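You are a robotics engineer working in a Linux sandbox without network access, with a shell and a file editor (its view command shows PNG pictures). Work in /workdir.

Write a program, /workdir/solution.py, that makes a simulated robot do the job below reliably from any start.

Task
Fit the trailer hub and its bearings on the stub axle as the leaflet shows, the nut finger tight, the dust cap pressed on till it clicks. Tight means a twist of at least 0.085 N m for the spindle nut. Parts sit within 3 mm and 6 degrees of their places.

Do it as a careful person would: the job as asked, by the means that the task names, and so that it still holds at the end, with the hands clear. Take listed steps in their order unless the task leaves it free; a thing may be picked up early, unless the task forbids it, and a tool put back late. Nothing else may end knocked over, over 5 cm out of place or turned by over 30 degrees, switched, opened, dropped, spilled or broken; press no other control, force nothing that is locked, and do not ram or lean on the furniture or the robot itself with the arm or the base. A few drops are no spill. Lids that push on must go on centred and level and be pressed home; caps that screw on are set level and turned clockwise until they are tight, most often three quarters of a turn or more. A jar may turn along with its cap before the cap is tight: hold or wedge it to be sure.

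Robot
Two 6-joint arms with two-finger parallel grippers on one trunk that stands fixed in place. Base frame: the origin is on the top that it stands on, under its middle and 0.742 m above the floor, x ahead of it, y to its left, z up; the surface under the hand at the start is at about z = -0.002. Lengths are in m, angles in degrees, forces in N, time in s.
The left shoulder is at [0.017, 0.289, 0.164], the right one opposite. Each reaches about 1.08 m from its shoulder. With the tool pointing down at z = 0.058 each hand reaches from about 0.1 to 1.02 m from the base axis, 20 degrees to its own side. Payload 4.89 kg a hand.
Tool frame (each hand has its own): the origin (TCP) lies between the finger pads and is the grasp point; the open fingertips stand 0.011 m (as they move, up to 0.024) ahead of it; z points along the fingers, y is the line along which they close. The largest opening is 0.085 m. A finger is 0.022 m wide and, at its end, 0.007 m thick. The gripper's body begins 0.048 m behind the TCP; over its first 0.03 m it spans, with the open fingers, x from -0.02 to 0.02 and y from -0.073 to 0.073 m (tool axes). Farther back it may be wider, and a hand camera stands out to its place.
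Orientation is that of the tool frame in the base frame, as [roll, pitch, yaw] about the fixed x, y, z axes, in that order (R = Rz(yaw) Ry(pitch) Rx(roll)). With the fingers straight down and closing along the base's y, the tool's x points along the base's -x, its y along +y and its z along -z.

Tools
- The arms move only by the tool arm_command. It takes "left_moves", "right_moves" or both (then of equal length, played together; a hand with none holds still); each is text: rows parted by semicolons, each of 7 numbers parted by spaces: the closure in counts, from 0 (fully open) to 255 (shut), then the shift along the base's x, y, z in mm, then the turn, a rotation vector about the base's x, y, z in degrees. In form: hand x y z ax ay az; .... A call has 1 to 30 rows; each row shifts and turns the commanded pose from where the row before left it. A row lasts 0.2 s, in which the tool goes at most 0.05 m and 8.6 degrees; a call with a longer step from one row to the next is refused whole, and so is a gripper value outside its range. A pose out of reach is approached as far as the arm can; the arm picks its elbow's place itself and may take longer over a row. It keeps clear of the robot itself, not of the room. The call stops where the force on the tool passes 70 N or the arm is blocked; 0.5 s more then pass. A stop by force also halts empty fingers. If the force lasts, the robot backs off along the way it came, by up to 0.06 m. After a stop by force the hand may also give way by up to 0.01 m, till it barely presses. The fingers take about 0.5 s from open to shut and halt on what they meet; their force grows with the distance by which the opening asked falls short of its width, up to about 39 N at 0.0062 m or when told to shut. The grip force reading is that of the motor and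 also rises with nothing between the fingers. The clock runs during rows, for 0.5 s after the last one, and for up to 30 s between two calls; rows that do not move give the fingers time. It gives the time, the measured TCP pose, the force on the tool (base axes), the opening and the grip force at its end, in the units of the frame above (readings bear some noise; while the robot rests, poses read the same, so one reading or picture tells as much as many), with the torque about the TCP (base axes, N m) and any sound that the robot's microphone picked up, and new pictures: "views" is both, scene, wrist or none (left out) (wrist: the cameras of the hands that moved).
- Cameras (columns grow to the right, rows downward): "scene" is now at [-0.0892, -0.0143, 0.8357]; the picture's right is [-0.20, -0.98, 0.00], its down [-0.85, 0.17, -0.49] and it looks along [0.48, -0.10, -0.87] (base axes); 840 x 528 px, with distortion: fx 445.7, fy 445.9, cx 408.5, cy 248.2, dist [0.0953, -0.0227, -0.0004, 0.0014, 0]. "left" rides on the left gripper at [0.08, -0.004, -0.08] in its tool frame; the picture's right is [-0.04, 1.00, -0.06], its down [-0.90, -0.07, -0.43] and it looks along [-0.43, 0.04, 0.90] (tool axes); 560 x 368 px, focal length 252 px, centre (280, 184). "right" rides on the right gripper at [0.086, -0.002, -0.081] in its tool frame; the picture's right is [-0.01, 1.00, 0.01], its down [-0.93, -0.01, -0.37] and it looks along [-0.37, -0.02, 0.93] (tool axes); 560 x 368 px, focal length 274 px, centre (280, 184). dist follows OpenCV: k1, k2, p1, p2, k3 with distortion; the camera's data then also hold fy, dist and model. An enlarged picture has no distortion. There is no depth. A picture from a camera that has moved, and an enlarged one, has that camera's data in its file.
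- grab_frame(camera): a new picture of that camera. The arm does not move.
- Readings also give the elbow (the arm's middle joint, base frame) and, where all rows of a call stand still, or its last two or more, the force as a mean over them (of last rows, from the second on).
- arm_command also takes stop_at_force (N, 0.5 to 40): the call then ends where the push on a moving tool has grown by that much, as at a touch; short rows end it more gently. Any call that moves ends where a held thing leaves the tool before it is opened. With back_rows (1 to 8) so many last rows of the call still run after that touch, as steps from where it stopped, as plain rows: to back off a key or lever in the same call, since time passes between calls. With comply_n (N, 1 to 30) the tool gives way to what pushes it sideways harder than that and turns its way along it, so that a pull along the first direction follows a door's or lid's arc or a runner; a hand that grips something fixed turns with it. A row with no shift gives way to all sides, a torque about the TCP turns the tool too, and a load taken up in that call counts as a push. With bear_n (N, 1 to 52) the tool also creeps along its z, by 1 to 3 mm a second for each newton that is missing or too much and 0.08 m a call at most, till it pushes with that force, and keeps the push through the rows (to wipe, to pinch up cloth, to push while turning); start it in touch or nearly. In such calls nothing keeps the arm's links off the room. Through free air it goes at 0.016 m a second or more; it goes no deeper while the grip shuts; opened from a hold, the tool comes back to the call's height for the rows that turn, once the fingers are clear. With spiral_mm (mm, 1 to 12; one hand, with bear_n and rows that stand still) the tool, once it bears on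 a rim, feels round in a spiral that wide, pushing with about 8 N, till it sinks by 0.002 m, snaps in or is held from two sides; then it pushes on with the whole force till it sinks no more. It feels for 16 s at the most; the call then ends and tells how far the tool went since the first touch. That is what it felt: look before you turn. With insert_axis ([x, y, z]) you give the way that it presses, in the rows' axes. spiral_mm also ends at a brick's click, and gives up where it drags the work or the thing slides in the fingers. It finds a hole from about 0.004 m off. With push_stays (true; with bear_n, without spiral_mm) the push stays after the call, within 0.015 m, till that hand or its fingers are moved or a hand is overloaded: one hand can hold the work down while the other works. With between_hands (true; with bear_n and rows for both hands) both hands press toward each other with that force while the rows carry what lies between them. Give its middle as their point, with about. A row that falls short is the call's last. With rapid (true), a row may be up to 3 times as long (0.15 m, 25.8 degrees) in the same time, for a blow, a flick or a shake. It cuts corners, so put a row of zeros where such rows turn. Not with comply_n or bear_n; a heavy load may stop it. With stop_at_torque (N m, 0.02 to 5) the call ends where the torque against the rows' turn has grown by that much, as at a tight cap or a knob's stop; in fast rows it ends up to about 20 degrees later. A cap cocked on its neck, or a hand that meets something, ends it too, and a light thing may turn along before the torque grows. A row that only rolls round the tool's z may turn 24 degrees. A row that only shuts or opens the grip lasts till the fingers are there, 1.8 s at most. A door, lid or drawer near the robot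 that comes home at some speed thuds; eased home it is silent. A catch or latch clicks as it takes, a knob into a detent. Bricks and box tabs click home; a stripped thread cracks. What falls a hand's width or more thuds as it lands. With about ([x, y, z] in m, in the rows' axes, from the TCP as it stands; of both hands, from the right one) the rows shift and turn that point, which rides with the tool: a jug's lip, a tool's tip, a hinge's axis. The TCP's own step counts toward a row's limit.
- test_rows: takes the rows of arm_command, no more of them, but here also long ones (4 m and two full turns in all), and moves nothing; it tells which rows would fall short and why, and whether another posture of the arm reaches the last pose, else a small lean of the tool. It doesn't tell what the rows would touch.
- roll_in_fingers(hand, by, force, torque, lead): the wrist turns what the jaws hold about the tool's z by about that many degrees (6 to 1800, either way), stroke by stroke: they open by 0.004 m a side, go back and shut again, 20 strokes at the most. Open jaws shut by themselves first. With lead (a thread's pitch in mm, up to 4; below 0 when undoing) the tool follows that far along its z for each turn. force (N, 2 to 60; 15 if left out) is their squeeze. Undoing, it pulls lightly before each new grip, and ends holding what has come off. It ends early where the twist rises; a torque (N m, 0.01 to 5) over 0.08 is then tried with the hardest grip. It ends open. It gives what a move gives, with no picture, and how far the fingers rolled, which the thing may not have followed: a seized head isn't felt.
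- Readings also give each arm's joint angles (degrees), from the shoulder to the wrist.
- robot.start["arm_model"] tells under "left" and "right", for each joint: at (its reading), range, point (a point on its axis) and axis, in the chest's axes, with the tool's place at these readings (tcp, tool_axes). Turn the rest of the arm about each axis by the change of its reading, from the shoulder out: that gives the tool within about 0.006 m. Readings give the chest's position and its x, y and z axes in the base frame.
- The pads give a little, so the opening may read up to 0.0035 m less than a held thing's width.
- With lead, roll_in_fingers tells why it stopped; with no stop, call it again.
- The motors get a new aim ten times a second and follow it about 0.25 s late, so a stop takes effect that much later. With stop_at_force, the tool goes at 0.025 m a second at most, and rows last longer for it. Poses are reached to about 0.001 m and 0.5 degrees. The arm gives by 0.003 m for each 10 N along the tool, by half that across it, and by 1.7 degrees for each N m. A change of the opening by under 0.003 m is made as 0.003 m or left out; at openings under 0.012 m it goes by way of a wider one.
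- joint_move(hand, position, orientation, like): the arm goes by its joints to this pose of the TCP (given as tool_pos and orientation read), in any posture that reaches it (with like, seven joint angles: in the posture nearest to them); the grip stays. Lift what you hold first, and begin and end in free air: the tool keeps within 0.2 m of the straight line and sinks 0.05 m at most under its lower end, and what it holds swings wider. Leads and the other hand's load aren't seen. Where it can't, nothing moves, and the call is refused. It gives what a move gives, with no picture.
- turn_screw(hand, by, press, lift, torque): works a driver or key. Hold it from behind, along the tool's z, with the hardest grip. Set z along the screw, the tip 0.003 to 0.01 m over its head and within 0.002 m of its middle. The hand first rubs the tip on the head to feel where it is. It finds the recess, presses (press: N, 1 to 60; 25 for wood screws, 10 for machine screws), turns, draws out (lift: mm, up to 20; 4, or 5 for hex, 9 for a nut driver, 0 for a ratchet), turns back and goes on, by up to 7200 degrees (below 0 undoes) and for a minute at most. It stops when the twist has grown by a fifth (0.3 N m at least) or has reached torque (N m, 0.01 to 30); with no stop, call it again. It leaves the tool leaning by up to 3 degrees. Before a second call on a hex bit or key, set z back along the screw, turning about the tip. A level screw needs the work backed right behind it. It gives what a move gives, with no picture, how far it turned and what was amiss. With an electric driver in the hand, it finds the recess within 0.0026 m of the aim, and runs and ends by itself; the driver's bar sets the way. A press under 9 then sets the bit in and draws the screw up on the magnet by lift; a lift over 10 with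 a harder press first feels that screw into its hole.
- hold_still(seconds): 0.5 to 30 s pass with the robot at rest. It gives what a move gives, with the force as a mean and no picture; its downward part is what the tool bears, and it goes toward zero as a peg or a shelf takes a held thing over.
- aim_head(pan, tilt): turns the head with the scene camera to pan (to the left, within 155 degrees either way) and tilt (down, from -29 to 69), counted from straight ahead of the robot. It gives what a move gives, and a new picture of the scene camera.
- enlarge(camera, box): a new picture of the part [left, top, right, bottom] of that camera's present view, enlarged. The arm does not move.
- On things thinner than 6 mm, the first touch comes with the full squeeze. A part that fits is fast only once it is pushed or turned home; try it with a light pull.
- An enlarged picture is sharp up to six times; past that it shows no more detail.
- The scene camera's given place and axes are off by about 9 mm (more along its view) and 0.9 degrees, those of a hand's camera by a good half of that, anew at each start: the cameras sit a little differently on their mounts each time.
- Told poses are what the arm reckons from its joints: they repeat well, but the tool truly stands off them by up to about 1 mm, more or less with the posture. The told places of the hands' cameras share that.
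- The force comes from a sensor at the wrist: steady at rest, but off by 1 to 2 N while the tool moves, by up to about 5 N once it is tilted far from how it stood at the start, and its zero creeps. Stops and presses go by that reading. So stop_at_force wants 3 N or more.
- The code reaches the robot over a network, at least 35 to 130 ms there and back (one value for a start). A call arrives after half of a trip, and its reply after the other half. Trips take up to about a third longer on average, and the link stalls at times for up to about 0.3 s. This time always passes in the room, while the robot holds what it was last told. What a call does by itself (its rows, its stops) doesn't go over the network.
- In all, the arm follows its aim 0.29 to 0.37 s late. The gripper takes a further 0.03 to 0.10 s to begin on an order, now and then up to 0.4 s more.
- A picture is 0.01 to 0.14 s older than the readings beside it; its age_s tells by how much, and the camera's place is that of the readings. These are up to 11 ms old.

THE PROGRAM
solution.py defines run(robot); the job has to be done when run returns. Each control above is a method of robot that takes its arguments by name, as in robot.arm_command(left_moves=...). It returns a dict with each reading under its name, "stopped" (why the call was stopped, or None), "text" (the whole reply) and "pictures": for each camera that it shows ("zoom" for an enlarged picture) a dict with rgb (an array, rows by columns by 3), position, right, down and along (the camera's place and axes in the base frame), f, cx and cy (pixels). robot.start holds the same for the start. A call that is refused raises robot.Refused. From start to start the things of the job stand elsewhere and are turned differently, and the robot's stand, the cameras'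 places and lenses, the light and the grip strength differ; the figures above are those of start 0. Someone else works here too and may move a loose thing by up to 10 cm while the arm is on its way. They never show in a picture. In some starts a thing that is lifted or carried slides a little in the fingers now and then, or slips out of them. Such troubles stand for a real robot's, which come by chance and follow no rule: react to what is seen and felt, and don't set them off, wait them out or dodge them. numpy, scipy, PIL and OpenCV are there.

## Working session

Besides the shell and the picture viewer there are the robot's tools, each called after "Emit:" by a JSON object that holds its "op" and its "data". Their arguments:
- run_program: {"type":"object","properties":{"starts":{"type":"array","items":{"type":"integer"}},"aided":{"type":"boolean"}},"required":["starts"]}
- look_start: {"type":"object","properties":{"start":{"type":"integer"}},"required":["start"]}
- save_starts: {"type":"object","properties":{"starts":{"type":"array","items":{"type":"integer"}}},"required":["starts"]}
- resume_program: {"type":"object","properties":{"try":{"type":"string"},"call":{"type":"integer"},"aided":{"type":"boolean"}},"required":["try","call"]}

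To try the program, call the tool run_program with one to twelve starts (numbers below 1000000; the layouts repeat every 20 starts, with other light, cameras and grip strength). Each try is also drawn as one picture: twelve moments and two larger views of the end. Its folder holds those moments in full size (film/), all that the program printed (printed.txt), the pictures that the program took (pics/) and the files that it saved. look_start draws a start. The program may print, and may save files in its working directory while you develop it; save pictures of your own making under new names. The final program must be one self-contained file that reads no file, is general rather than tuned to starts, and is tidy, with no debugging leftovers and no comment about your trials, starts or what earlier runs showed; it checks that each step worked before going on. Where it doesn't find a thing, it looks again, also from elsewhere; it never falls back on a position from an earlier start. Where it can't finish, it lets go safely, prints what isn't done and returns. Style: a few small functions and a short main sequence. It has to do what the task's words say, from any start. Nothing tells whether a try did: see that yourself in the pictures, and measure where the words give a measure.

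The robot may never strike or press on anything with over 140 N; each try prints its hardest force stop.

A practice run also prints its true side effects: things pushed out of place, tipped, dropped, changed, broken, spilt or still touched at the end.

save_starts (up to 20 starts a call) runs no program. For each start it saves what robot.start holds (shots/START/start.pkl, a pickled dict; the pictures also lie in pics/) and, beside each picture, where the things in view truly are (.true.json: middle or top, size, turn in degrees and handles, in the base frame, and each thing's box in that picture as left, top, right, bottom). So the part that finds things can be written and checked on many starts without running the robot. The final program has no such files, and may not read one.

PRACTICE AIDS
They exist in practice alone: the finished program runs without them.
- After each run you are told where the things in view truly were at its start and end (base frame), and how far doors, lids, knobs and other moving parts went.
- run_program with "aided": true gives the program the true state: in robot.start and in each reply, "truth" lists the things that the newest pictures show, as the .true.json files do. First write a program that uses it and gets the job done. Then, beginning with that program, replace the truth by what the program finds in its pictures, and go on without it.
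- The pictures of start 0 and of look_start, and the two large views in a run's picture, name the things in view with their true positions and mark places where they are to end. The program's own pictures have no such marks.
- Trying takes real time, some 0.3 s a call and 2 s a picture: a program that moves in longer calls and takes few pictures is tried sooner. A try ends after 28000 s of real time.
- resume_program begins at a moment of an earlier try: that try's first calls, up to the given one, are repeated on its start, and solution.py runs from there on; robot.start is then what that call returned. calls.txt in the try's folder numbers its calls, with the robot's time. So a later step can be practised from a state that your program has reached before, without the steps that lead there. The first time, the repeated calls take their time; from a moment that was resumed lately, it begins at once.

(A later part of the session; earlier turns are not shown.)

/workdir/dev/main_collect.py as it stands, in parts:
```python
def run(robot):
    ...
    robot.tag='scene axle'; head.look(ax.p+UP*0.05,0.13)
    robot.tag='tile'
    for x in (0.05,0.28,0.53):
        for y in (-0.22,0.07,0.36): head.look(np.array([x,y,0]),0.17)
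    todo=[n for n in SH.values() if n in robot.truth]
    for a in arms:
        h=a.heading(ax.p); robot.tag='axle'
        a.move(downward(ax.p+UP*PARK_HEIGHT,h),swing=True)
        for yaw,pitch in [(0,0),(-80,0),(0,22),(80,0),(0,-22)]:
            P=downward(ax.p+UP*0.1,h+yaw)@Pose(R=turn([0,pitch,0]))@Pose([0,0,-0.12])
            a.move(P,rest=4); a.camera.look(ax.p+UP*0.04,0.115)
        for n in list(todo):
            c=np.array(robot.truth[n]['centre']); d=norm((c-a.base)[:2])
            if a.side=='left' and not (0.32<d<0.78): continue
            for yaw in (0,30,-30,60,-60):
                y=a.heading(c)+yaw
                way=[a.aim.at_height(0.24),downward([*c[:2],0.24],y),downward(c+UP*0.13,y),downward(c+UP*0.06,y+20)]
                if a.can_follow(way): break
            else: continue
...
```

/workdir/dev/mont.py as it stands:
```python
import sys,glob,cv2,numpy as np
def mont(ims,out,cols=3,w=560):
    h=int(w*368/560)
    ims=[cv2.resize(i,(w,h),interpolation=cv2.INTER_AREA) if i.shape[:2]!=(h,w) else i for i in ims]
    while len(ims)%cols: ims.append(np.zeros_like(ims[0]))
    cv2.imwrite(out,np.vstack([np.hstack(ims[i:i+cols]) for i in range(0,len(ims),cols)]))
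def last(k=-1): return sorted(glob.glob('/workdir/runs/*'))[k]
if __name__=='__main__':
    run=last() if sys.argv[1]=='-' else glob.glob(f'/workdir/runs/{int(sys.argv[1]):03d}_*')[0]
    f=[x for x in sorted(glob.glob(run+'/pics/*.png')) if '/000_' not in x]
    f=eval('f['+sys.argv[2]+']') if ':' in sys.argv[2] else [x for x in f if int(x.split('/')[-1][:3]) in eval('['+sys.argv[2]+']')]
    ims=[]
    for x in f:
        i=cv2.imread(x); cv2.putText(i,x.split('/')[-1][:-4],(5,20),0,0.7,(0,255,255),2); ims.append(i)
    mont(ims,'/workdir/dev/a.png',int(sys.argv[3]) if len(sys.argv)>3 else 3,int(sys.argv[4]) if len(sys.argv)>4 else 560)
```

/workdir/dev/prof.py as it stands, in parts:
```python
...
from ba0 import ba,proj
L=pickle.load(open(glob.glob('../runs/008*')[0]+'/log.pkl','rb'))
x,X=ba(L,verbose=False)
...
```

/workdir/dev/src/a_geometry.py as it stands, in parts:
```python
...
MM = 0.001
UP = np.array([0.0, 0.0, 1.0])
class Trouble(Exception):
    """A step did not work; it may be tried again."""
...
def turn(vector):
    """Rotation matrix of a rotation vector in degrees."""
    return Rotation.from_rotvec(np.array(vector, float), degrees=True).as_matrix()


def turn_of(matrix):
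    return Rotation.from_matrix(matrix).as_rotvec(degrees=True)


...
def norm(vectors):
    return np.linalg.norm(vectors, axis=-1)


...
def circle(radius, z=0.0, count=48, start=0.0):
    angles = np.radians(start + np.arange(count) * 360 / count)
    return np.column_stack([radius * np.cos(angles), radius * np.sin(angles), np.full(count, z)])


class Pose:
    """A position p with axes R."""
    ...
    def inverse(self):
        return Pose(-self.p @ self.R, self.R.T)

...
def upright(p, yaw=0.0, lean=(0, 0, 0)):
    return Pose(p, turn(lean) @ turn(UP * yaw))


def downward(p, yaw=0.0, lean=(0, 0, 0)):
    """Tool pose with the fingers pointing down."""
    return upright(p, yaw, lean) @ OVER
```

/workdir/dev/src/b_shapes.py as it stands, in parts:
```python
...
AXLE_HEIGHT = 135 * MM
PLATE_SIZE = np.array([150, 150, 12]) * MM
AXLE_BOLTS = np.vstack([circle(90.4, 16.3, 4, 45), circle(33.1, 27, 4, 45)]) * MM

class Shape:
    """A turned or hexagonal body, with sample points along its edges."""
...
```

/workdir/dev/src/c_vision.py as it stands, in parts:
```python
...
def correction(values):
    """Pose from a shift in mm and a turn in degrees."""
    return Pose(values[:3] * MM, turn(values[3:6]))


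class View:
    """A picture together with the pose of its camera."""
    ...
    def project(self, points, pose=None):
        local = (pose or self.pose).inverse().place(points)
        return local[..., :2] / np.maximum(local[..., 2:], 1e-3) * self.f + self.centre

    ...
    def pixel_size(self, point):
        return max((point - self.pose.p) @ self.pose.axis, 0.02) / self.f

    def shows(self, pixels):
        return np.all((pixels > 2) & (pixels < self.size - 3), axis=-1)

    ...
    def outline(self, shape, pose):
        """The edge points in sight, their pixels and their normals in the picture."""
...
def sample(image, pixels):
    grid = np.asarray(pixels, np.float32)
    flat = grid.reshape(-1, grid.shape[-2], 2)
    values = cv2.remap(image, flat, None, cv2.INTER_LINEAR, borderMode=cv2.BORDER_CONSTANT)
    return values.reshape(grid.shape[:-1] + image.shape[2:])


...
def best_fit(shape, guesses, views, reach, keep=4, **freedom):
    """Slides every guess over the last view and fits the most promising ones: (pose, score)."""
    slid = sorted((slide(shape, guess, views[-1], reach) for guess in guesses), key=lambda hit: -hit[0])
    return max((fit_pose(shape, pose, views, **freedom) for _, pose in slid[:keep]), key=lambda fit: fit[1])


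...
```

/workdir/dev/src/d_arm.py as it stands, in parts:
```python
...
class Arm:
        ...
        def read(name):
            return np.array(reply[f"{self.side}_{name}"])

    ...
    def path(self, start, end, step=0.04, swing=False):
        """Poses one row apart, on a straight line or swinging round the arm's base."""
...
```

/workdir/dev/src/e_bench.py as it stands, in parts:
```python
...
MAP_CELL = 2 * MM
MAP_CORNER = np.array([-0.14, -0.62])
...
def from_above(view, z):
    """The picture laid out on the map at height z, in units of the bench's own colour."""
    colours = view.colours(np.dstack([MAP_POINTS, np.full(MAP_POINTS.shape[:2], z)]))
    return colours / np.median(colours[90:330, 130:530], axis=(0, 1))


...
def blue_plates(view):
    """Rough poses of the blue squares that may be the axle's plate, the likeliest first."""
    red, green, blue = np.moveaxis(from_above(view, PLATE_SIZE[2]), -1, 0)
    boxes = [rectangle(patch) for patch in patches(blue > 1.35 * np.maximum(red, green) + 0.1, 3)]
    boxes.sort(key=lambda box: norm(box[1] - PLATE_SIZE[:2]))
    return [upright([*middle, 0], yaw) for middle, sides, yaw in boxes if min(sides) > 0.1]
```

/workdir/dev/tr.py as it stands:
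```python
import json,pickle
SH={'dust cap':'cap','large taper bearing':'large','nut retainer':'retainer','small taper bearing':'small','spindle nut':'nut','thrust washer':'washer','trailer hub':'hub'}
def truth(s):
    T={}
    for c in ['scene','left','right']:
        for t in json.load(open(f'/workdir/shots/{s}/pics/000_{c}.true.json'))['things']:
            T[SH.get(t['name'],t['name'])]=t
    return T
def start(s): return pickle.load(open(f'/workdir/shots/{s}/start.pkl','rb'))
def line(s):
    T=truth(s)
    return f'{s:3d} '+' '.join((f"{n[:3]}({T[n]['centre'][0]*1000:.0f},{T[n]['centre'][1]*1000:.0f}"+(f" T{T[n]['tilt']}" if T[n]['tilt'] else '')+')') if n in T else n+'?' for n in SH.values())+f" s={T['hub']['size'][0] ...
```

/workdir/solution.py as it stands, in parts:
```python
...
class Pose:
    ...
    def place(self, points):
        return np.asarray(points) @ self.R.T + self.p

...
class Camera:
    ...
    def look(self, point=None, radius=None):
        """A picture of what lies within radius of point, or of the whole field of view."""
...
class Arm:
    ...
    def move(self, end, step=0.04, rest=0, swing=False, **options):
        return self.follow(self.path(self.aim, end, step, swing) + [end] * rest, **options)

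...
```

Emit:
{"op": "run_program", "data": {"starts": [1], "aided": true}}

```text
start 1: the program crashed; ended at 21 s after 11 calls; force stops 0; side effects: none; picture: runs/009_start1/film.png
truly, at the start (base frame, m): large taper bearing middle [0.514, 0.048, 0.006], turned 83.0 degrees; trailer hub middle [0.298, 0.356, 0.026], turned 43.0 degrees; small taper bearing middle [0.54, -0.026, 0.006], turned -19.0 degrees; thrust washer middle [0.387, -0.149, 0.008], turned -70.0 degrees; nut retainer middle [0.161, -0.209, 0.006], turned 85.0 degrees; spindle nut middle [0.358, -0.062, 0.01], turned -177.0 degrees; dust cap middle [0.517, 0.185, 0.021], turned 60.0 degrees; leaflet middle [0.701, -0.045, 0.126], turned -95.0 degrees
truly, at the end (base frame, m): large taper bearing middle [0.514, 0.048, 0.006], turned 83.0 degrees; trailer hub middle [0.298, 0.356, 0.026], turned 43.0 degrees; small taper bearing middle [0.54, -0.026, 0.006], turned -19.0 degrees; thrust washer middle [0.387, -0.149, 0.008], turned -70.0 degrees; nut retainer middle [0.161, -0.209, 0.006], turned 85.0 degrees; spindle nut middle [0.358, -0.062, 0.01], turned -177.0 degrees; dust cap middle [0.517, 0.185, 0.021], turned 60.0 degrees
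Traceback (most recent call last):
  File "solution.py", line 495, in run
    ax=blue_plates(v)[0]
       ~~~~~~~~~~~~~~^^^
IndexError: list index out of range
```

```bash
cd /workdir; R=$(ls -d runs/* | tail -1); head -32 $R/trace.txt | cut -c1-220; ls $R/pics | grep png | head -12 | xargs; du -sh $R; df -h . | tail -1
```

```text
1  grab_frame  {'camera': 'left'} ->   
2  grab_frame  {'camera': 'right'} ->   
3 0.9 arm_command l n1 g0 [0.0, 0.0, 0.0, 0.0, 0.0, 0.0]  -> [0.516, 0.2197, 0.3498] [-179.9, 0.0, -180.0] [-0.1, -0.1, 0.1] [0.0, -0.01, -0.01] 0.0851  
4 7.7 arm_command l n30 g0 [-635.3, 666.4, -8.2, 0.1, 0.1, 127.3]  -> [-0.1198, 0.8857, 0.3409] [179.9, -0.3, -52.8] [0.1, 0.2, -0.5] [-0.04, 0.01, 0.01] 0.0851  
5 9.7 arm_command l n6 g0 [-192.1, -131.7, -1.6, 0.0, 0.0, 25.5]  -> [-0.3115, 0.754, 0.3386] [-180.0, 0.1, -27.2] [0.1, 0.5, 0.2] [-0.09, 0.01, 0.03] 0.0851  
6 10.6 arm_command r n1 g0 [0.0, 0.0, 0.0, 0.0, 0.0, 0.0]  -> [0.5375, -0.16, 0.343] [-179.9, 0.0, -179.9] [0.4, -0.1, 0.0] [0.01, 0.06, 0.0] 0.0851  
7 17.3 arm_command r n30 g0 [-533.8, -767.9, -2.2, 0.1, -0.1, -114.6]  -> [0.0036, -0.9275, 0.3398] [179.8, -0.1, 65.5] [0.2, -0.2, 0.1] [0.01, 0.04, 0.0] 0.0851  
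8 20.0 arm_command r n10 g0 [-315.0, 173.2, -0.7, 0.0, -0.0, -38.2]  -> [-0.3118, -0.7537, 0.3388] [179.7, 0.3, 27.1] [-0.1, -0.2, -0.2] [0.03, 0.0, 0.0] 0.0851  
9 21.2 aim_head  {'pan': 5, 'tilt': 64} -> [-0.3111, -0.7547, 0.3388] [180.0, 0.1, 27.2] [0.5, -0.4, 0.1] [0.04, 0.1, -0.02] 0.0851  
10  grab_frame  {'camera': 'scene'} ->   
11  enlarge  {'camera': 'scene', 'box': [0, 0, 840, 528]} ->   
000_left.png 000_right.png 000_scene.png 001_left.png 002_right.png 011_scene.png 012_scene.png 013_zoom.png
7.9M	runs/009_start1
/dev/vda        252G  1.7G   80G   2% /
```

```bash
cd /workdir/dev; cat > load.py <<'EOF'
import glob,json,os,sys
exec(''.join(open(f).read() for f in sorted(glob.glob('/workdir/dev/src/*.py'))+['/workdir/dev/devtools.py']))
from mont import mont
def rundir(n): return sorted(glob.glob('/workdir/runs/*'))[-1] if n in('-',-1) else glob.glob(f'/workdir/runs/{int(n):03d}_*')[0]
def picture(f):
    p={k:(np.array(v) if isinstance(v,list) else v) for k,v in json.load(open(f[:-4]+'.json')).items()}; p['rgb']=cv2.imread(f)[:,:,::-1].copy(); return p
def log(n):
    d=rundir(n); L=pickle.load(open(d+'/log.pkl','rb'))
    fs=sorted((f for f in glob.glob(d+'/pics/*.png') if '/000_' not in f),key=lambda f:int(os.path.basename(f).split('_')[0]))[-len(L):]
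    for l,f in zip(L,fs): l['file']=f
    return L
def view(l,fix=Pose()): return View(dict(l['pic'],rgb=cv2.imread(l['file'])[:,:,::-1].copy()),fix)
def draw(v,items,text=''):
    im=v.rgb[:,:,::-1].copy()
    for sh,pose in items:
        for u in v.outline(sh,pose)[1]: cv2.circle(im,tuple(np.round(u*16).astype(int)),10,(0,0,255),-1,cv2.LINE_AA,4)
    cv2.putText(im,text,(5,20),0,0.6,(0,255,255),2)
    return im
EOF
python3 -c "
from load import *
v=View(picture(rundir(9)+'/pics/013_zoom.png'))
m=from_above(v,0.012)
print(v.f,v.centre,m[250,335],m[240,380])
mont([cv2.imread(rundir(9)+'/pics/012_scene.png'),v.rgb[:,:,::-1],np.clip(m*50,0,255).astype(np.uint8)[::-1,::-1,::-1]],'a.png')
"
```

```text
353.9 [426.9 265.5] [0.5367 0.5842 0.7728] [1.1225 1.3297 2.0385]
```

View /workdir/dev/a.png

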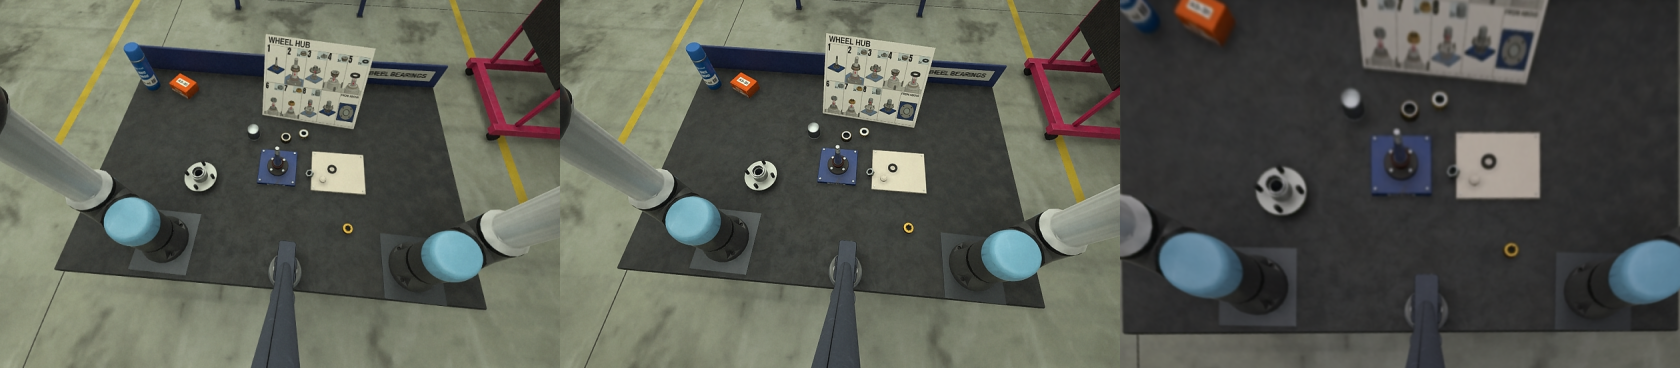

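```bash
cd /workdir/dev; sed -i 's/patches(blue > 1.35 \* np.maximum(red, green) + 0.1, 3)/patches(blue > 0.6 * (red + green) + 0.15, 3)/' src/e_bench.py; python3 -c "
from load import *
import tr
for s in range(40):
    v=View(tr.start(s)['pictures']['scene'])
    b=blue_plates(v); m=from_above(v,0.012)
    P=b[0].place(circle(0.06,0,12)); c=m[tuple(((P[:,:2]-MAP_CORNER)/MAP_CELL).astype(int).T)]
    print(s,len(b),np.round(b[0].p[:2]*1000),round(b[0].yaw,1),np.median(c,0).round(2),end=' | ' if s%2==0 else '\n')
"; cat src/*.py devtools.py main_collect.py > ../solution.py
```

```text
0 1 [340.  33.] -6.0 [1.21 1.38 2.33] | 1 2 [382.  76.] 0.0 [1.11 1.29 2.03]
2 4 [327.  -9.] 6.3 [1.21 1.43 2.18] | 3 2 [306. -15.] 2.5 [1.15 1.25 1.88]
4 2 [330. 144.] -5.9 [1.06 1.19 1.96] | 5 3 [314.  99.] 1.1 [1.14 1.39 2.06]
6 4 [299.  97.] 0.0 [1.25 1.48 2.19] | 7 3 [254.  54.] -1.0 [1.09 1.23 1.91]
8 2 [364.  93.] -6.6 [1.25 1.49 2.22] | 9 3 [238. 106.] 3.8 [1.25 1.39 2.3 ]
10 2 [328. 213.] 0.0 [1.17 1.32 1.99] | 11 3 [317. -35.] -1.8 [1.56 1.71 2.76]
12 2 [346.  97.] -3.8 [1.28 1.47 2.22] | 13 2 [365. 111.] 6.2 [1.28 1.39 2.38]
14 2 [387.  39.] -2.0 [1.12 1.32 2.04] | 15 3 [271. 159.] 4.6 [1.21 1.45 2.02]
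16 3 [ 96. 595.] -40.6 [1.89 2.55 2.95] | 17 2 [311. 204.] 5.4 [1.09 1.31 2.04]
18 2 [357. 104.] 6.2 [1.12 1.32 1.9 ] | 19 2 [363. -59.] -3.0 [1.25 1.63 2.42]
20 2 [334.  38.] -5.7 [1.14 1.31 1.86] | 21 2 [373.  92.] 1.8 [1.12 1.31 2.08]
22 4 [336.   6.] 5.8 [1.19 1.33 2.02] | 23 2 [327. -21.] 2.8 [0.91 1.1  1.72]
24 2 [329. 152.] -6.5 [1.3  1.43 2.07] | 25 2 [328. 101.] 1.8 [1.24 1.56 2.31]
26 3 [318.  92.] 0.0 [1.21 1.38 2.06] | 27 4 [248.  64.] 0.0 [1.08 1.36 2.15]
28 2 [371.  82.] -5.8 [1.2  1.34 1.91] | 29 3 [109. 540.] -21.8 [1.94 2.58 3.02]
30 4 [326. 210.] -2.5 [1.03 1.2  1.69] | 31 4 [304. -28.] -2.6 [1.36 1.52 2.45]
32 3 [335.  84.] -3.9 [1.07 1.34 1.93] | 33 3 [372. 106.] 4.9 [1.07 1.18 1.84]
34 2 [375.  49.] -2.0 [0.95 1.17 1.82] | 35 3 [278. 146.] 5.4 [1.12 1.25 2.07]
36 3 [330.  53.] 2.3 [1.08 1.2  1.88] | 37 1 [376. 388.] -23.5 [1.36 1.96 2.37]
38 2 [344. 105.] 6.3 [1.17 1.37 2.1 ] | 39 3 [368. -35.] 0.0 [1.32 1.66 2.22]
```

Emit:
{"op": "run_program", "data": {"starts": [1,22,44,65,86,107], "aided": true}}

```text
start 1: the program ran to its end; ended at 171 s after 101 calls; force stops 0; side effects: none; picture: runs/010_start1/film.png
truly, at the start (base frame, m): large taper bearing middle [0.514, 0.048, 0.006], turned 83.0 degrees; trailer hub middle [0.298, 0.356, 0.026], turned 43.0 degrees; small taper bearing middle [0.54, -0.026, 0.006], turned -19.0 degrees; thrust washer middle [0.387, -0.149, 0.008], turned -70.0 degrees; nut retainer middle [0.161, -0.209, 0.006], turned 85.0 degrees; spindle nut middle [0.358, -0.062, 0.01], turned -177.0 degrees; dust cap middle [0.517, 0.185, 0.021], turned 60.0 degrees; leaflet middle [0.701, -0.045, 0.126], turned -95.0 degrees
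truly, at the end (base frame, m): large taper bearing middle [0.514, 0.048, 0.006], turned 83.0 degrees; trailer hub middle [0.298, 0.356, 0.026], turned 43.0 degrees; small taper bearing middle [0.54, -0.026, 0.006], turned -19.0 degrees; thrust washer middle [0.387, -0.149, 0.008], turned -70.0 degrees; nut retainer middle [0.161, -0.209, 0.006], turned 85.0 degrees; spindle nut middle [0.358, -0.062, 0.01], turned -177.0 degrees; dust cap middle [0.517, 0.185, 0.021], turned 60.0 degrees
left over []

start 22: the program ran to its end; ended at 157 s after 100 calls; force stops 0; side effects: none; picture: runs/010_start22/film.png
truly, at the start (base frame, m): large taper bearing middle [0.365, -0.233, 0.007], turned 98.0 degrees; trailer hub middle [0.418, 0.161, 0.02], turned 113.0 degrees; small taper bearing middle [0.585, -0.117, -0.001], turned 32.0 degrees; thrust washer middle [0.315, -0.176, 0.01], turned -85.0 degrees; nut retainer middle [0.517, -0.22, -0.001], turned 135.0 degrees; spindle nut middle [0.225, -0.187, -0.003], turned -13.0 degrees; dust cap middle [0.359, 0.304, 0.015], turned -95.0 degrees; leaflet middle [0.665, 0.169, 0.114], turned -84.0 degrees
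truly, at the end (base frame, m): large taper bearing middle [0.365, -0.233, 0.007], turned 98.0 degrees; trailer hub middle [0.418, 0.161, 0.02], turned 113.0 degrees; small taper bearing middle [0.585, -0.117, -0.001], turned 32.0 degrees; thrust washer middle [0.315, -0.176, 0.01], turned -85.0 degrees; nut retainer middle [0.517, -0.22, -0.001], turned 135.0 degrees; spindle nut middle [0.225, -0.187, -0.003], turned -13.0 degrees; dust cap middle [0.359, 0.304, 0.015], turned -95.0 degrees
left over []

start 44: the program ran to its end; ended at 166 s after 100 calls; force stops 0; side effects: none; picture: runs/010_start44/film.png
truly, at the start (base frame, m): large taper bearing middle [0.152, -0.195, 0.0], turned -1.0 degrees; trailer hub middle [0.444, 0.257, 0.019], turned 70.0 degrees; small taper bearing middle [0.453, 0.065, 0.0], turned -135.0 degrees; thrust washer middle [0.277, -0.017, 0.013], turned -97.0 degrees; nut retainer middle [0.247, -0.061, 0.008], turned 155.0 degrees; spindle nut middle [0.211, 0.156, -0.001], turned 51.0 degrees; dust cap middle [0.328, 0.059, 0.015], turned 92.0 degrees; leaflet middle [0.637, 0.167, 0.125], turned -99.0 degrees
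truly, at the end (base frame, m): large taper bearing middle [0.152, -0.195, 0.0], turned -1.0 degrees; trailer hub middle [0.444, 0.257, 0.019], turned 70.0 degrees; small taper bearing middle [0.453, 0.065, 0.0], turned -135.0 degrees; thrust washer middle [0.277, -0.017, 0.013], turned -97.0 degrees; nut retainer middle [0.247, -0.061, 0.008], turned 155.0 degrees; spindle nut middle [0.211, 0.156, -0.001], turned 51.0 degrees; dust cap middle [0.328, 0.059, 0.015], turned 92.0 degrees
left over []

start 65: the program ran to its end; ended at 163 s after 101 calls; force stops 0; side effects: none; picture: runs/010_start65/film.png
truly, at the start (base frame, m): large taper bearing middle [0.333, -0.202, 0.013], turned 172.0 degrees; trailer hub middle [0.479, 0.032, 0.024], turned -69.0 degrees; small taper bearing middle [0.491, -0.119, 0.005], turned -137.0 degrees; thrust washer middle [0.35, -0.089, 0.008], turned -104.0 degrees; nut retainer middle [0.25, -0.219, 0.011], turned 152.0 degrees; spindle nut middle [0.17, -0.012, 0.004], turned -82.0 degrees; dust cap middle [0.327, 0.253, 0.02], turned 58.0 degrees; leaflet middle [0.685, 0.018, 0.124], turned -87.0 degrees
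truly, at the end (base frame, m): large taper bearing middle [0.333, -0.202, 0.013], turned 172.0 degrees; trailer hub middle [0.479, 0.032, 0.024], turned -69.0 degrees; small taper bearing middle [0.491, -0.119, 0.005], turned -137.0 degrees; thrust washer middle [0.35, -0.089, 0.008], turned -104.0 degrees; nut retainer middle [0.25, -0.219, 0.011], turned 152.0 degrees; spindle nut middle [0.17, -0.012, 0.004], turned -82.0 degrees; dust cap middle [0.327, 0.253, 0.02], turned 58.0 degrees
left over []

start 86: the program ran to its end; ended at 168 s after 101 calls; force stops 0; side effects: none; picture: runs/010_start86/film.png
truly, at the start (base frame, m): large taper bearing middle [0.452, 0.082, 0.001], turned 130.0 degrees; trailer hub middle [0.288, 0.233, 0.02], turned -141.0 degrees; small taper bearing middle [0.488, -0.282, 0.001], turned 110.0 degrees; thrust washer middle [0.283, -0.084, 0.013], turned -90.0 degrees; nut retainer middle [0.328, -0.261, 0.005], turned 30.0 degrees; spindle nut middle [0.175, 0.024, -0.001], turned 131.0 degrees; dust cap middle [0.366, -0.003, 0.016], turned 125.0 degrees; leaflet middle [0.643, 0.029, 0.12], turned -80.0 degrees
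truly, at the end (base frame, m): large taper bearing middle [0.452, 0.082, 0.001], turned 130.0 degrees; trailer hub middle [0.288, 0.233, 0.02], turned -141.0 degrees; small taper bearing middle [0.488, -0.282, 0.001], turned 110.0 degrees; thrust washer middle [0.283, -0.084, 0.013], turned -90.0 degrees; nut retainer middle [0.328, -0.261, 0.005], turned 30.0 degrees; spindle nut middle [0.175, 0.024, -0.001], turned 131.0 degrees; dust cap middle [0.366, -0.003, 0.016], turned 125.0 degrees
left over []

start 107: the program ran to its end; ended at 177 s after 101 calls; force stops 0; side effects: none; picture: runs/010_start107/film.png
truly, at the start (base frame, m): large taper bearing middle [0.393, -0.146, 0.006], turned -126.0 degrees; trailer hub middle [0.248, 0.255, 0.027], turned -103.0 degrees; small taper bearing middle [0.118, 0.061, 0.006], turned 169.0 degrees; thrust washer middle [0.206, -0.11, 0.018], turned -91.0 degrees; spindle nut middle [0.418, 0.042, 0.005], turned -113.0 degrees; dust cap middle [0.375, 0.161, 0.022], turned 14.0 degrees; leaflet middle [0.57, 0.052, 0.14], turned -91.0 degrees
truly, at the end (base frame, m): large taper bearing middle [0.393, -0.146, 0.006], turned -126.0 degrees; trailer hub middle [0.248, 0.255, 0.027], turned -103.0 degrees; small taper bearing middle [0.118, 0.061, 0.006], turned 169.0 degrees; thrust washer middle [0.206, -0.11, 0.018], turned -91.0 degrees; nut retainer middle [0.074, -0.276, 0.006], turned -45.0 degrees; spindle nut middle [0.418, 0.042, 0.005], turned -113.0 degrees; dust cap middle [0.375, 0.161, 0.022], turned 14.0 degrees
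left over []
```

```bash
cd /workdir/dev; python3 - <<'EOF'
import re
s=open('load.py').read()
s=s.replace("def rundir(n): return ","def rundir(n): return n if str(n).startswith('/') else ")
s+="def runs(*ns): return [d for n in ns for d in sorted(glob.glob(f'/workdir/runs/{n:03d}_*'),key=lambda d:int(d.split('start')[1]))]\n"
open('load.py','w').write(s)
EOF
cat > src/f_axle.py <<'EOF'
# ---------------------------------------------------------------- the axle as a target for the cameras

AXLE_MARKS = np.vstack([AXLE_BOLTS, UP * AXLE_HEIGHT])


def axle_marks(view, guess):
    """Pixels of the bolt heads and of the tip of the bare axle."""
    axle, tip = Shape("axle"), Shape("tip")
    guesses = [Pose(view.pose.p + (guess.p - view.pose.p) * far, guess.R @ turn(UP * yaw))
               for far in np.arange(0.88, 1.13, 0.03) for yaw in (-3, 0, 3)]
    pose, score = best_fit(axle, guesses, [view], 0.04)
    if score < 0.3:
        raise Trouble("the stub axle was not recognised")
    tip_pose, _ = best_fit(tip, [pose], [view], 1.5 * MM, tip=0.01)
    return view.project(np.vstack([pose.place(AXLE_BOLTS), tip_pose.place(AXLE_MARKS[-1])]))


def adjust(views, axle, scale, known):
    """Solves for the camera's correction and, unless known, for the axle's pose and size."""
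    marks = [axle_marks(view, axle) for view in views]

    def unpack(x):
        return correction(x), upright(axle.p + x[6:9] * MM, axle.yaw + x[9]), scale + x[10] / 100

    def misfit(x):
        fix, pose, size = unpack(x)
        points = pose.place(AXLE_MARKS * size)
        errors = [(view.project(points, view.told @ fix) - seen) * view.pixel_size(pose.p) / (0.2 * MM)
                  for view, seen in zip(views, marks)]
        return np.concatenate([np.ravel(errors), x[:3] / 8, x[3:6] / 0.8, x[6:] / (1e-3 if known else 1e3)])

    solution = least_squares(misfit, np.zeros(11))
    solution = least_squares(misfit, solution.x, loss="soft_l1")
    if np.median(abs(solution.fun)) > 2.5:
        raise Trouble("the views of the stub axle do not agree")
    return unpack(solution.x)


EOF
cat > t_cal.py <<'EOF'
from load import *
import load
ims=[]
bf=load.best_fit
def spy(shape,g,views,*a,**k):
    r=bf(shape,g,views,*a,**k); SC.append(round(r[1],2))
    if shape.name=='axle': ims.append(draw(views[0],[(shape,r[0])],'%.2f'%r[1]))
    return r
load.best_fit=spy
ls=load.least_squares
def spy2(*a,**k):
    r=ls(*a,**k); RES.append(r.fun[:-11].reshape(-1,9,2)*0.2); return r
load.least_squares=spy2
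for d in runs(*map(int,sys.argv[1:])):
    L=log(d); g=blue_plates(view([l for l in L if l['tag']=='whole'][0]))[0]
    T={}; [T.update(l['truth']) for l in L]
    print(d[-12:],'true s %.3f z %.1f'%(T['hub']['size'][0]/0.124,T['hub']['foot_top_z'][0]*1000))
    C={}
    for side in ('left','right'):
        SC=[];RES=[]; t=time.time()
        fix,ax,s=adjust([view(l) for l in L if l['tag']=='axle' and l['camera']==side],g,1,False); C[side]=(fix,ax,s)
        print('  ',(fix.p/MM).round(1),turn_of(fix.R).round(2),(ax.p/MM).round(1),round(ax.yaw,1),round(s,4),'rms %.2f tip %.2f'%(RES[-1].std(),RES[-1][:,-1].std()),min(SC[::2]),min(SC[1::2]),'%.1fs'%(time.time()-t))
    SC=[]
    fix,ax,s=C['scene']=adjust([view(l) for l in L if l['tag']=='scene axle'],ax,s,True); print('  ',(fix.p/MM).round(1),turn_of(fix.R).round(2),SC,'rms %.2f'%RES[-1].std())
    pickle.dump({k:(v[0].p,v[0].R,v[1].p,v[1].R,v[2]) for k,v in C.items()},open(d+'/cal.pkl','wb'))
mont(ims[:5]+ims[10:11],'a.png')
EOF
python3 t_cal.py 10
```

```text
s/010_start1 true s 0.992 z -2.0
   [-2.2 -6.8  8.7] [-0.53  0.01 -0.5 ] [375.7  66.6   3.7] 1.5 0.9202 rms 0.53 tip 0.86 0.45 0.89 0.8s
   [-3.1 -4.5 61.5] [-0.6  -0.07 -0.23] [378.6  69.1  23.9] 1.3 0.7254 rms 0.66 tip 1.02 0.37 0.86 0.8s
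   [ -1.2 -21.8 241.4] [-0.13  0.05 -1.08] [0.51, 0.97] rms 0.02
/010_start22 true s 1.073 z -10.0
   [-0.6 -1.5 12.2] [-0.99  0.07 -0.11] [338.6   7.4  -3.4] 5.3 0.9897 rms 0.47 tip 0.78 0.52 0.88 0.8s
   [ 2.1 -3.   7.5] [-0.35  0.08  0.21] [338.5   7.  -11.4] 5.3 1.066 rms 0.43 tip 0.83 0.49 0.87 0.8s
   [ -1.5  18.8 -11.3] [0.86 0.15 0.26] [0.47, 0.96] rms 0.02
/010_start44 true s 0.944 z -7.0
   [-0.7 -2.7  3.6] [-0.47 -0.41  0.12] [336.4 156.6  -4.4] -6.7 0.905 rms 0.23 tip 0.51 0.48 0.93 0.8s
   [-2.5 -5.7 -1.7] [-0.69 -0.24 -0.31] [336.7 157.3  -9.5] -6.3 0.9493 rms 0.25 tip 0.44 0.46 0.8 0.8s
   [  9.8   9.7 -10.8] [ 0.62 -0.55  0.29] [0.49, 0.93] rms 0.02
/010_start65 true s 0.952 z -2.0
   [ 7.4  2.5 91.9] [-0.34  0.06 -0.29] [337.   91.3  37.6] 1.6 0.5646 rms 0.39 tip 0.71 0.55 0.84 0.8s
   [-1.9 -1.  13.7] [-0.65 -0.15  0.29] [335.8  88.4   1.8] 1.9 0.8895 rms 0.44 tip 0.82 0.48 0.94 0.8s
   [ 8.4  3.9 46.2] [ 0.11 -0.25 -0.49] [0.45, 0.96] rms 0.01
/010_start86 true s 0.976 z -7.0
   [-0.1  1.9 11.7] [-0.67 -0.15  0.1 ] [323.4  96.7  -1.4] 0.3 0.9062 rms 0.52 tip 0.80 0.48 0.93 0.8s
   [-5.3 -3.1  3.7] [-0.09  0.01 -0.23] [322.5  96.8 -12.3] 0.2 1.005 rms 0.48 tip 0.83 0.51 0.93 0.8s
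   [ -3.2  13.  -57.7] [-0.08  0.37  0.82] [0.49, 0.95] rms 0.02
010_start107 true s 1.024 z -2.0
   [  7.3 -13.8 124.1] [ 0.03 -0.36  0.71] [233.9  74.   60.3] -1.9 0.4047 rms 0.74 tip 1.96 0.34 0.13 0.8s
   [ 2.6 -5.4  5.8] [-0.24 -0.46  0.39] [246.2  68.4   1.4] -1.1 0.9682 rms 0.44 tip 0.71 0.47 0.89 0.8s
   [ 0.6  3.8 64.5] [1.23 0.59 0.23] [0.54, 0.96] rms 0.02
```

View /workdir/dev/a.png

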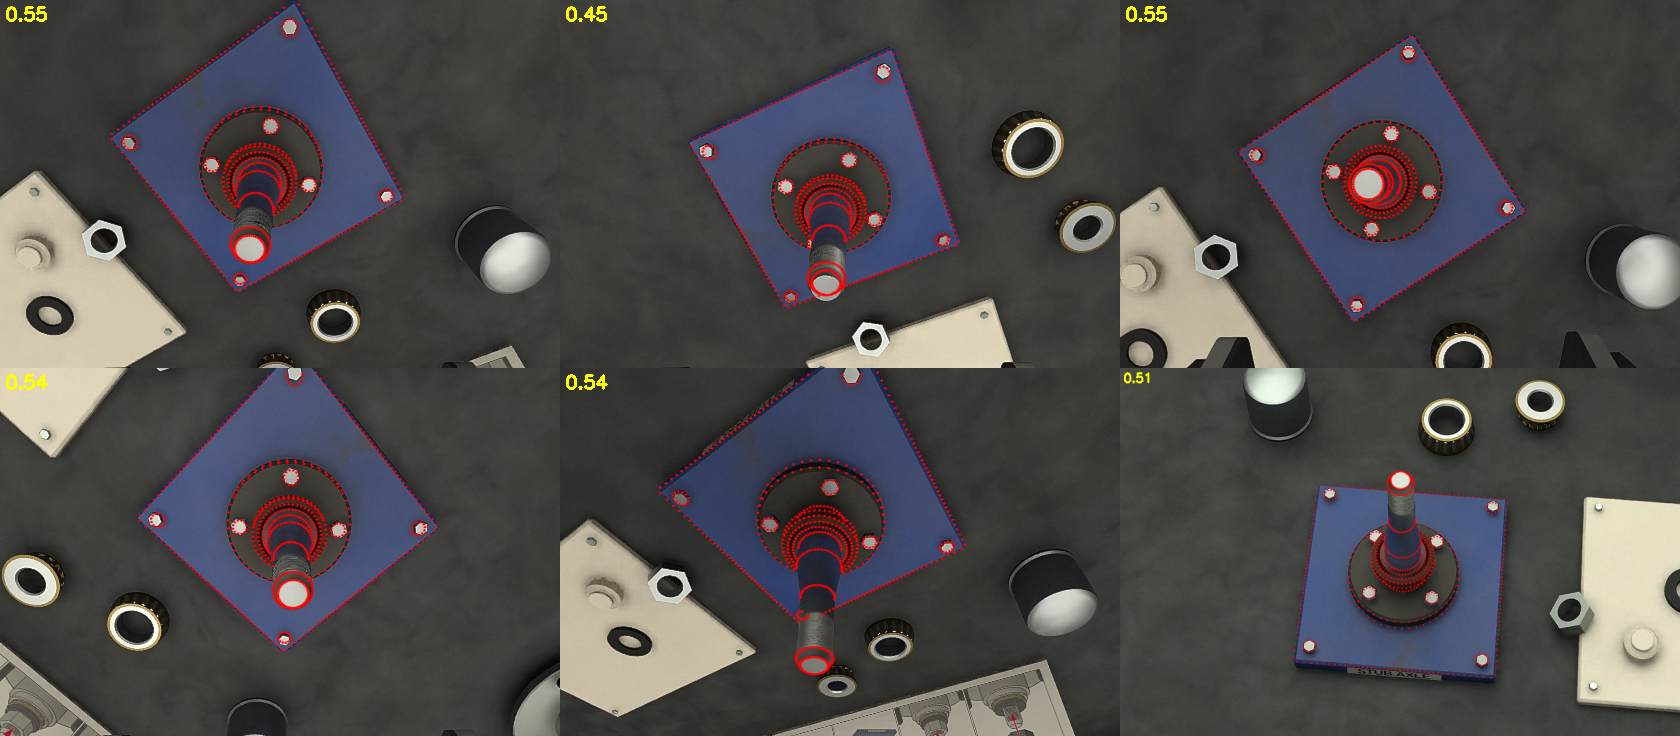

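```bash
cd /workdir/dev; cat > t_sim.py <<'EOF'
from load import *
rng=np.random.default_rng(0)
mount=Pose([0.08,0,-0.08],np.column_stack([[0,1,0],[-0.906,0,-0.423],[-0.423,0,0.906]]))
def sim(V):
    out=[]
    for it in range(60):
        poses=[downward(UP*0.135,yaw)@Pose(R=turn([0,pitch,0]))@Pose([x,y,-d]) for yaw,pitch,x,y,d in V]
        def pr(P,X): l=P.inverse().place(X); return l[:,:2]/l[:,2:]
        obs=[pr(P@correction(rng.normal(size=6)*[.1,.1,.1,.02,.02,.02])@mount,AXLE_MARKS)+rng.normal(size=(9,2))*0.0004 for P in poses]
        if it==0: print([(o.min(0).round(2).tolist(),o.max(0).round(2).tolist()) for o in obs])
        def f(x): return np.concatenate([((pr(P@mount@correction(x),upright(x[6:9]*MM,x[9]).place(AXLE_MARKS*(1+x[10]/100)))-o)/0.0008).ravel() for P,o in zip(poses,obs)]+[x[:3]/8])
        x=least_squares(f,np.zeros(11)).x
        q=np.array([0,0,0.015]); e=(mount@correction(x)@mount.inverse()).place(q)-q
        out.append([*e/MM,*x[6:9],x[10]])
    print(np.std(out,0).round(2))
sim([(0,0,0,0,.09),(-80,0,0,0,.09),(0,22,0,0,.09),(80,0,0,0,.09),(0,-22,0,0,.09)])
sim([(0,0,0,0,.19),(-90,0,0,0.05,.07),(0,25,0,0,.07),(90,0,0,-0.05,.07),(0,-20,0.02,0,.07),(0,0,0,0,0.05)])
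sim([(0,0,0,0,.19),(-90,0,0,0.06,.06),(-30,30,-0.02,0,.06),(30,-20,0.03,0,.06),(90,0,0,-0.06,.06),(0,0,0,0,0.05)])
sim([(0,0,0,0,.19),(-90,0,0,0.0,.06),(-30,30,-0.02,0.06,.06),(30,-20,0.03,-0.06,.06),(90,0,0,0,.06),(0,0,0,0,0.05)])
EOF
python3 t_sim.py
cat > src/f_axle.py <<'EOF'
# ---------------------------------------------------------------- the axle as a target for the cameras

AXLE_MARKS = np.vstack([AXLE_BOLTS, UP * AXLE_HEIGHT])
MARK_RADII = np.array([4.5] * 4 + [5.0] * 4 + [6.8]) * MM


def bright_spot(view, rim):
    """Pixel at the middle of the bright face expected inside the points rim; NaN if it is not there."""
    outline = view.project(rim)
    area = cv2.contourArea(outline.astype(np.float32))
    span = int(1.3 * np.sqrt(area))
    grid = np.round(outline.mean(0)) + np.moveaxis(np.mgrid[-span:span + 1, -span:span + 1], 0, -1)
    light = sample(view.smooth, grid)[..., :2].mean(2) ** 2
    core = norm(grid - outline.mean(0)) < 0.3 * np.sqrt(area)
    face, ground = np.percentile(light[core], 70), np.median(light)
    labels, _ = ndimage.label(light > 0.6 * face + 0.4 * ground)
    spot = labels == np.bincount(labels[core], labels[core] > 0).argmax()
    if face < 1.15 * ground or not 0.65 < spot.sum() / area < 1.35 or not view.shows(grid[spot]).all():
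        return np.full(2, np.nan)
    return grid[spot].mean(0)


def axle_marks(view, guess):
    """Pixels of the bolt heads and of the tip of the bare axle."""
    guesses = [Pose(view.pose.p + (guess.p - view.pose.p) * far, guess.R @ turn(UP * yaw))
               for far in np.arange(0.88, 1.13, 0.03) for yaw in (-3, 0, 3)]
    pose, score = best_fit(Shape("axle"), guesses, [view], 0.04)
    marks = np.array([bright_spot(view, pose.place(mark + circle(r))) for mark, r in zip(AXLE_MARKS, MARK_RADII)])
    if score < 0.3 or np.isfinite(marks[:, 0]).sum() < 4:
        raise Trouble("the stub axle was not recognised")
    return marks


def adjust(views, axle, scale, known):
    """Solves for the camera's correction and, unless known, for the axle's pose and size."""
    marks = [axle_marks(view, axle) for view in views]

    def unpack(x):
        return correction(x), upright(axle.p + x[6:9] * MM, axle.yaw + x[9]), scale + x[10] / 100

    def misfit(x):
        fix, pose, size = unpack(x)
        points = pose.place(AXLE_MARKS * size)
        errors = np.ravel([(view.project(points, view.told @ fix) - seen) * view.pixel_size(axle.p) / (0.2 * MM)
                           for view, seen in zip(views, marks)])
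        return np.concatenate([errors[np.isfinite(errors)], x[:3] / 8, x[3:6] / 0.8, x[6:] / (1e-3 if known else 1e3)])

    solution = least_squares(misfit, np.zeros(11))
    solution = least_squares(misfit, solution.x, loss="soft_l1")
    if np.median(abs(solution.fun)) > 2.5:
        raise Trouble("the views of the stub axle do not agree")
    return unpack(solution.x)


EOF
cat > t_free.py <<'EOF'
from load import *
import load
for d in runs(*map(int,sys.argv[1:])):
    L=log(d); g=blue_plates(view([l for l in L if l['tag']=='whole'][0]))[0]
    T={}; [T.update(l['truth']) for l in L]; s=T['hub']['size'][0]/0.124; z0=T['hub']['foot_top_z'][0]
    for side in ('left','right'):
        V=[];M=[]
        for l in L:
            if l['tag']=='axle' and l['camera']==side:
                try: v=view(l); M.append(axle_marks(v,g)); V.append(v)
                except Trouble: print('miss')
        def f(x):
            P=g.place(AXLE_MARKS*s)+x[6:].reshape(-1,3)*MM
            e=np.ravel([(v.project(P,v.told@correction(x))-m)*v.pixel_size(g.p)/0.0002 for v,m in zip(V,M)])
            return np.r_[e[np.isfinite(e)],x[:3]/8,x[6:]/1000,(norm(P[0]-P[2])/MM-180.8*s)*(10 if len(V)<6 else 0)]
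        r=least_squares(f,np.zeros(33),loss='soft_l1')
        P=(g.place(AXLE_MARKS*s)+r.x[6:].reshape(-1,3)*MM)/MM
        print(d[-8:],side[0],'s %.3f'%s,[int(np.isfinite(m[:,0]).sum()) for m in M],'rms %.2f'%(r.fun[:-31].std()*.2),'r',(norm(P[:8,:2]-P[8,:2]).reshape(2,4).mean(1)/s).round(1),'dz',((P[8,2]-P[:8,2]).reshape(2,4).mean(1)/s).round(1),'tip %.1f'%((P[8,2]-z0/MM)/s),(P[:4,:2].mean(0)-P[8,:2]).round(2),r.x[:6].round(1))
EOF
python3 t_free.py 10
```

```text
[([-0.24, -0.4], [0.24, 0.03]), ([-0.23, -0.44], [0.27, 0.05]), ([-0.21, -0.23], [0.21, 0.19]), ([-0.27, -0.44], [0.23, 0.05]), ([-0.29, -0.59], [0.29, 0.0])]
[0.14 0.09 0.06 0.07 0.07 0.39 0.12]
[([-0.18, -0.42], [0.18, -0.08]), ([-0.46, -0.4], [0.06, 0.06]), ([-0.22, -0.19], [0.22, 0.25]), ([-0.06, -0.4], [0.46, 0.06]), ([-0.3, -0.47], [0.29, 0.15]), ([-0.28, -0.39], [0.28, 0.12])]
[0.27 0.09 0.44 0.09 0.1  0.34 0.23]
[([-0.18, -0.42], [0.18, -0.08]), ([-0.51, -0.39], [0.02, 0.08]), ([-0.32, -0.29], [0.33, 0.35]), ([-0.32, -0.54], [0.36, 0.23]), ([-0.02, -0.39], [0.51, 0.08]), ([-0.28, -0.39], [0.27, 0.12])]
[0.2  0.09 0.35 0.09 0.09 0.27 0.17]
[([-0.18, -0.42], [0.18, -0.08]), ([-0.27, -0.39], [0.27, 0.08]), ([-0.54, -0.29], [0.1, 0.35]), ([-0.1, -0.54], [0.61, 0.23]), ([-0.27, -0.39], [0.27, 0.08]), ([-0.28, -0.39], [0.27, 0.11])]
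[0.15 0.09 0.39 0.07 0.08 0.3  0.13]
0_start1 l s 0.992 [7, 8, 9, 7, 6] rms 0.10 r [90.4 33. ] dz [118.2 107.5] tip 135.6 [-0.06 -0.11] [-2.3 -3.5 -4.3  0.   0.  -0.5]
0_start1 r s 0.992 [7, 8, 9, 8, 6] rms 0.11 r [90.4 33. ] dz [118.4 107.5] tip 136.1 [ 0.17 -0.15] [ 0.9 -0.7  8.1 -0.1 -0.3 -0.2]
_start22 l s 1.073 [8, 7, 9, 8, 6] rms 0.10 r [90.4 33. ] dz [118.1 107.4] tip 135.0 [-0.01 -0.02] [-0.2  1.6 -2.3 -0.4  0.1 -0.1]
_start22 r s 1.073 [7, 7, 9, 7, 6] rms 0.11 r [90.5 33. ] dz [118.3 107.5] tip 135.1 [-0.09 -0.11] [1.9 0.2 8.  0.3 0.2 0. ]
_start44 l s 0.944 [8, 9, 9, 8, 8] rms 0.23 r [90.4 33. ] dz [118.2 107.3] tip 134.4 [-0.16 -0.04] [-0.6 -0.2 -1.1 -0.  -0.5  0.1]
_start44 r s 0.944 [8, 7, 8, 8, 6] rms 0.08 r [90.4 33. ] dz [118.  107.2] tip 134.0 [-0.15  0.03] [-2.4 -4.2  4.6 -0.2 -0.2 -0.3]
_start65 l s 0.952 [7, 7, 9, 7, 6] rms 0.05 r [90.4 33. ] dz [118.3 107.5] tip 134.0 [-0.13  0.09] [ 5.7  6.9 10.   0.1  0.2 -0.5]
_start65 r s 0.952 [7, 7, 9, 7, 6] rms 0.29 r [90.5 33. ] dz [118.4 107.7] tip 134.4 [-0.03  0.15] [-1.8  2.8  3.5 -0.2 -0.2  0.4]
_start86 l s 0.976 [7, 8, 9, 8, 7] rms 0.10 r [90.4 33. ] dz [118.1 107.3] tip 134.9 [0.2  0.07] [-1.2  5.2  0.4 -0.3 -0.1  0.1]
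_start86 r s 0.976 [7, 7, 9, 7, 8] rms 0.30 r [90.4 33. ] dz [118.2 107.1] tip 135.3 [0.01 0.08] [-4.7 -1.9 13.3  0.3 -0.1 -0.1]
start107 l s 1.024 [7, 8, 9, 8, 7] rms 0.15 r [90.4 33. ] dz [118.3 107.5] tip 134.9 [-0.12  0.05] [-2.7 -3.3 -4.8  0.2  0.4 -0.4]
start107 r s 1.024 [7, 6, 9, 6, 6] rms 0.14 r [90.4 33.1] dz [118.1 107.4] tip 134.6 [-0.15 -0.18] [ 2.4 -1.2 -3.7  0.4 -0.2  0.2]
```

```bash
cd /workdir/dev; python3 - <<'EOF'
s=open('src/b_shapes.py').read()
s=s.replace("circle(90.4, 16.3, 4, 45), circle(33.1, 27, 4, 45)","circle(90.4, 16.8, 4, 45), circle(33, 27.6, 4, 45)")
open('src/b_shapes.py','w').write(s)
s=open('main_collect.py').read()
s=s.replace("for yaw,pitch in [(0,0),(-80,0),(0,22),(80,0),(0,-22)]:","for yaw,pitch,x,y,d in [(0,0,0,0,.19),(-90,0,0,0.0,.07),(-30,25,-0.02,0.05,.07),(30,-20,0.03,-0.05,.07),(90,0,0,0,.07),(0,0,0,0,0.06)]:")
s=s.replace("P=downward(ax.p+UP*0.1,h+yaw)@Pose(R=turn([0,pitch,0]))@Pose([0,0,-0.12])","P=downward(ax.p+UP*0.135,h+yaw)@Pose(R=turn([0,pitch,0]))@Pose([x,y,-d])")
s=s.replace("a.move(P,rest=4); a.camera.look(ax.p+UP*0.04,0.115)","a.move(P,rest=4); a.camera.look(ax.p+UP*0.02,0.125)\n            if norm(a.pose.p-P.p)>0.003: print('short',a.side,yaw); a.aim=a.pose")
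open('main_collect.py','w').write(s)
s=open('t_cal.py').read()
s=s.replace("RES.append(r.fun[:-11].reshape(-1,9,2)*0.2)","RES.append(r.fun[:-11]*0.2)").replace("'rms %.2f tip %.2f'%(RES[-1].std(),RES[-1][:,-1].std()),min(SC[::2]),min(SC[1::2])","'rms %.2f n %d'%(RES[-1].std(),len(RES[-1])/2),min(SC)")
open('t_cal.py','w').write(s)
EOF
cat src/*.py devtools.py main_collect.py > ../solution.py
```

```text
(no output)
```

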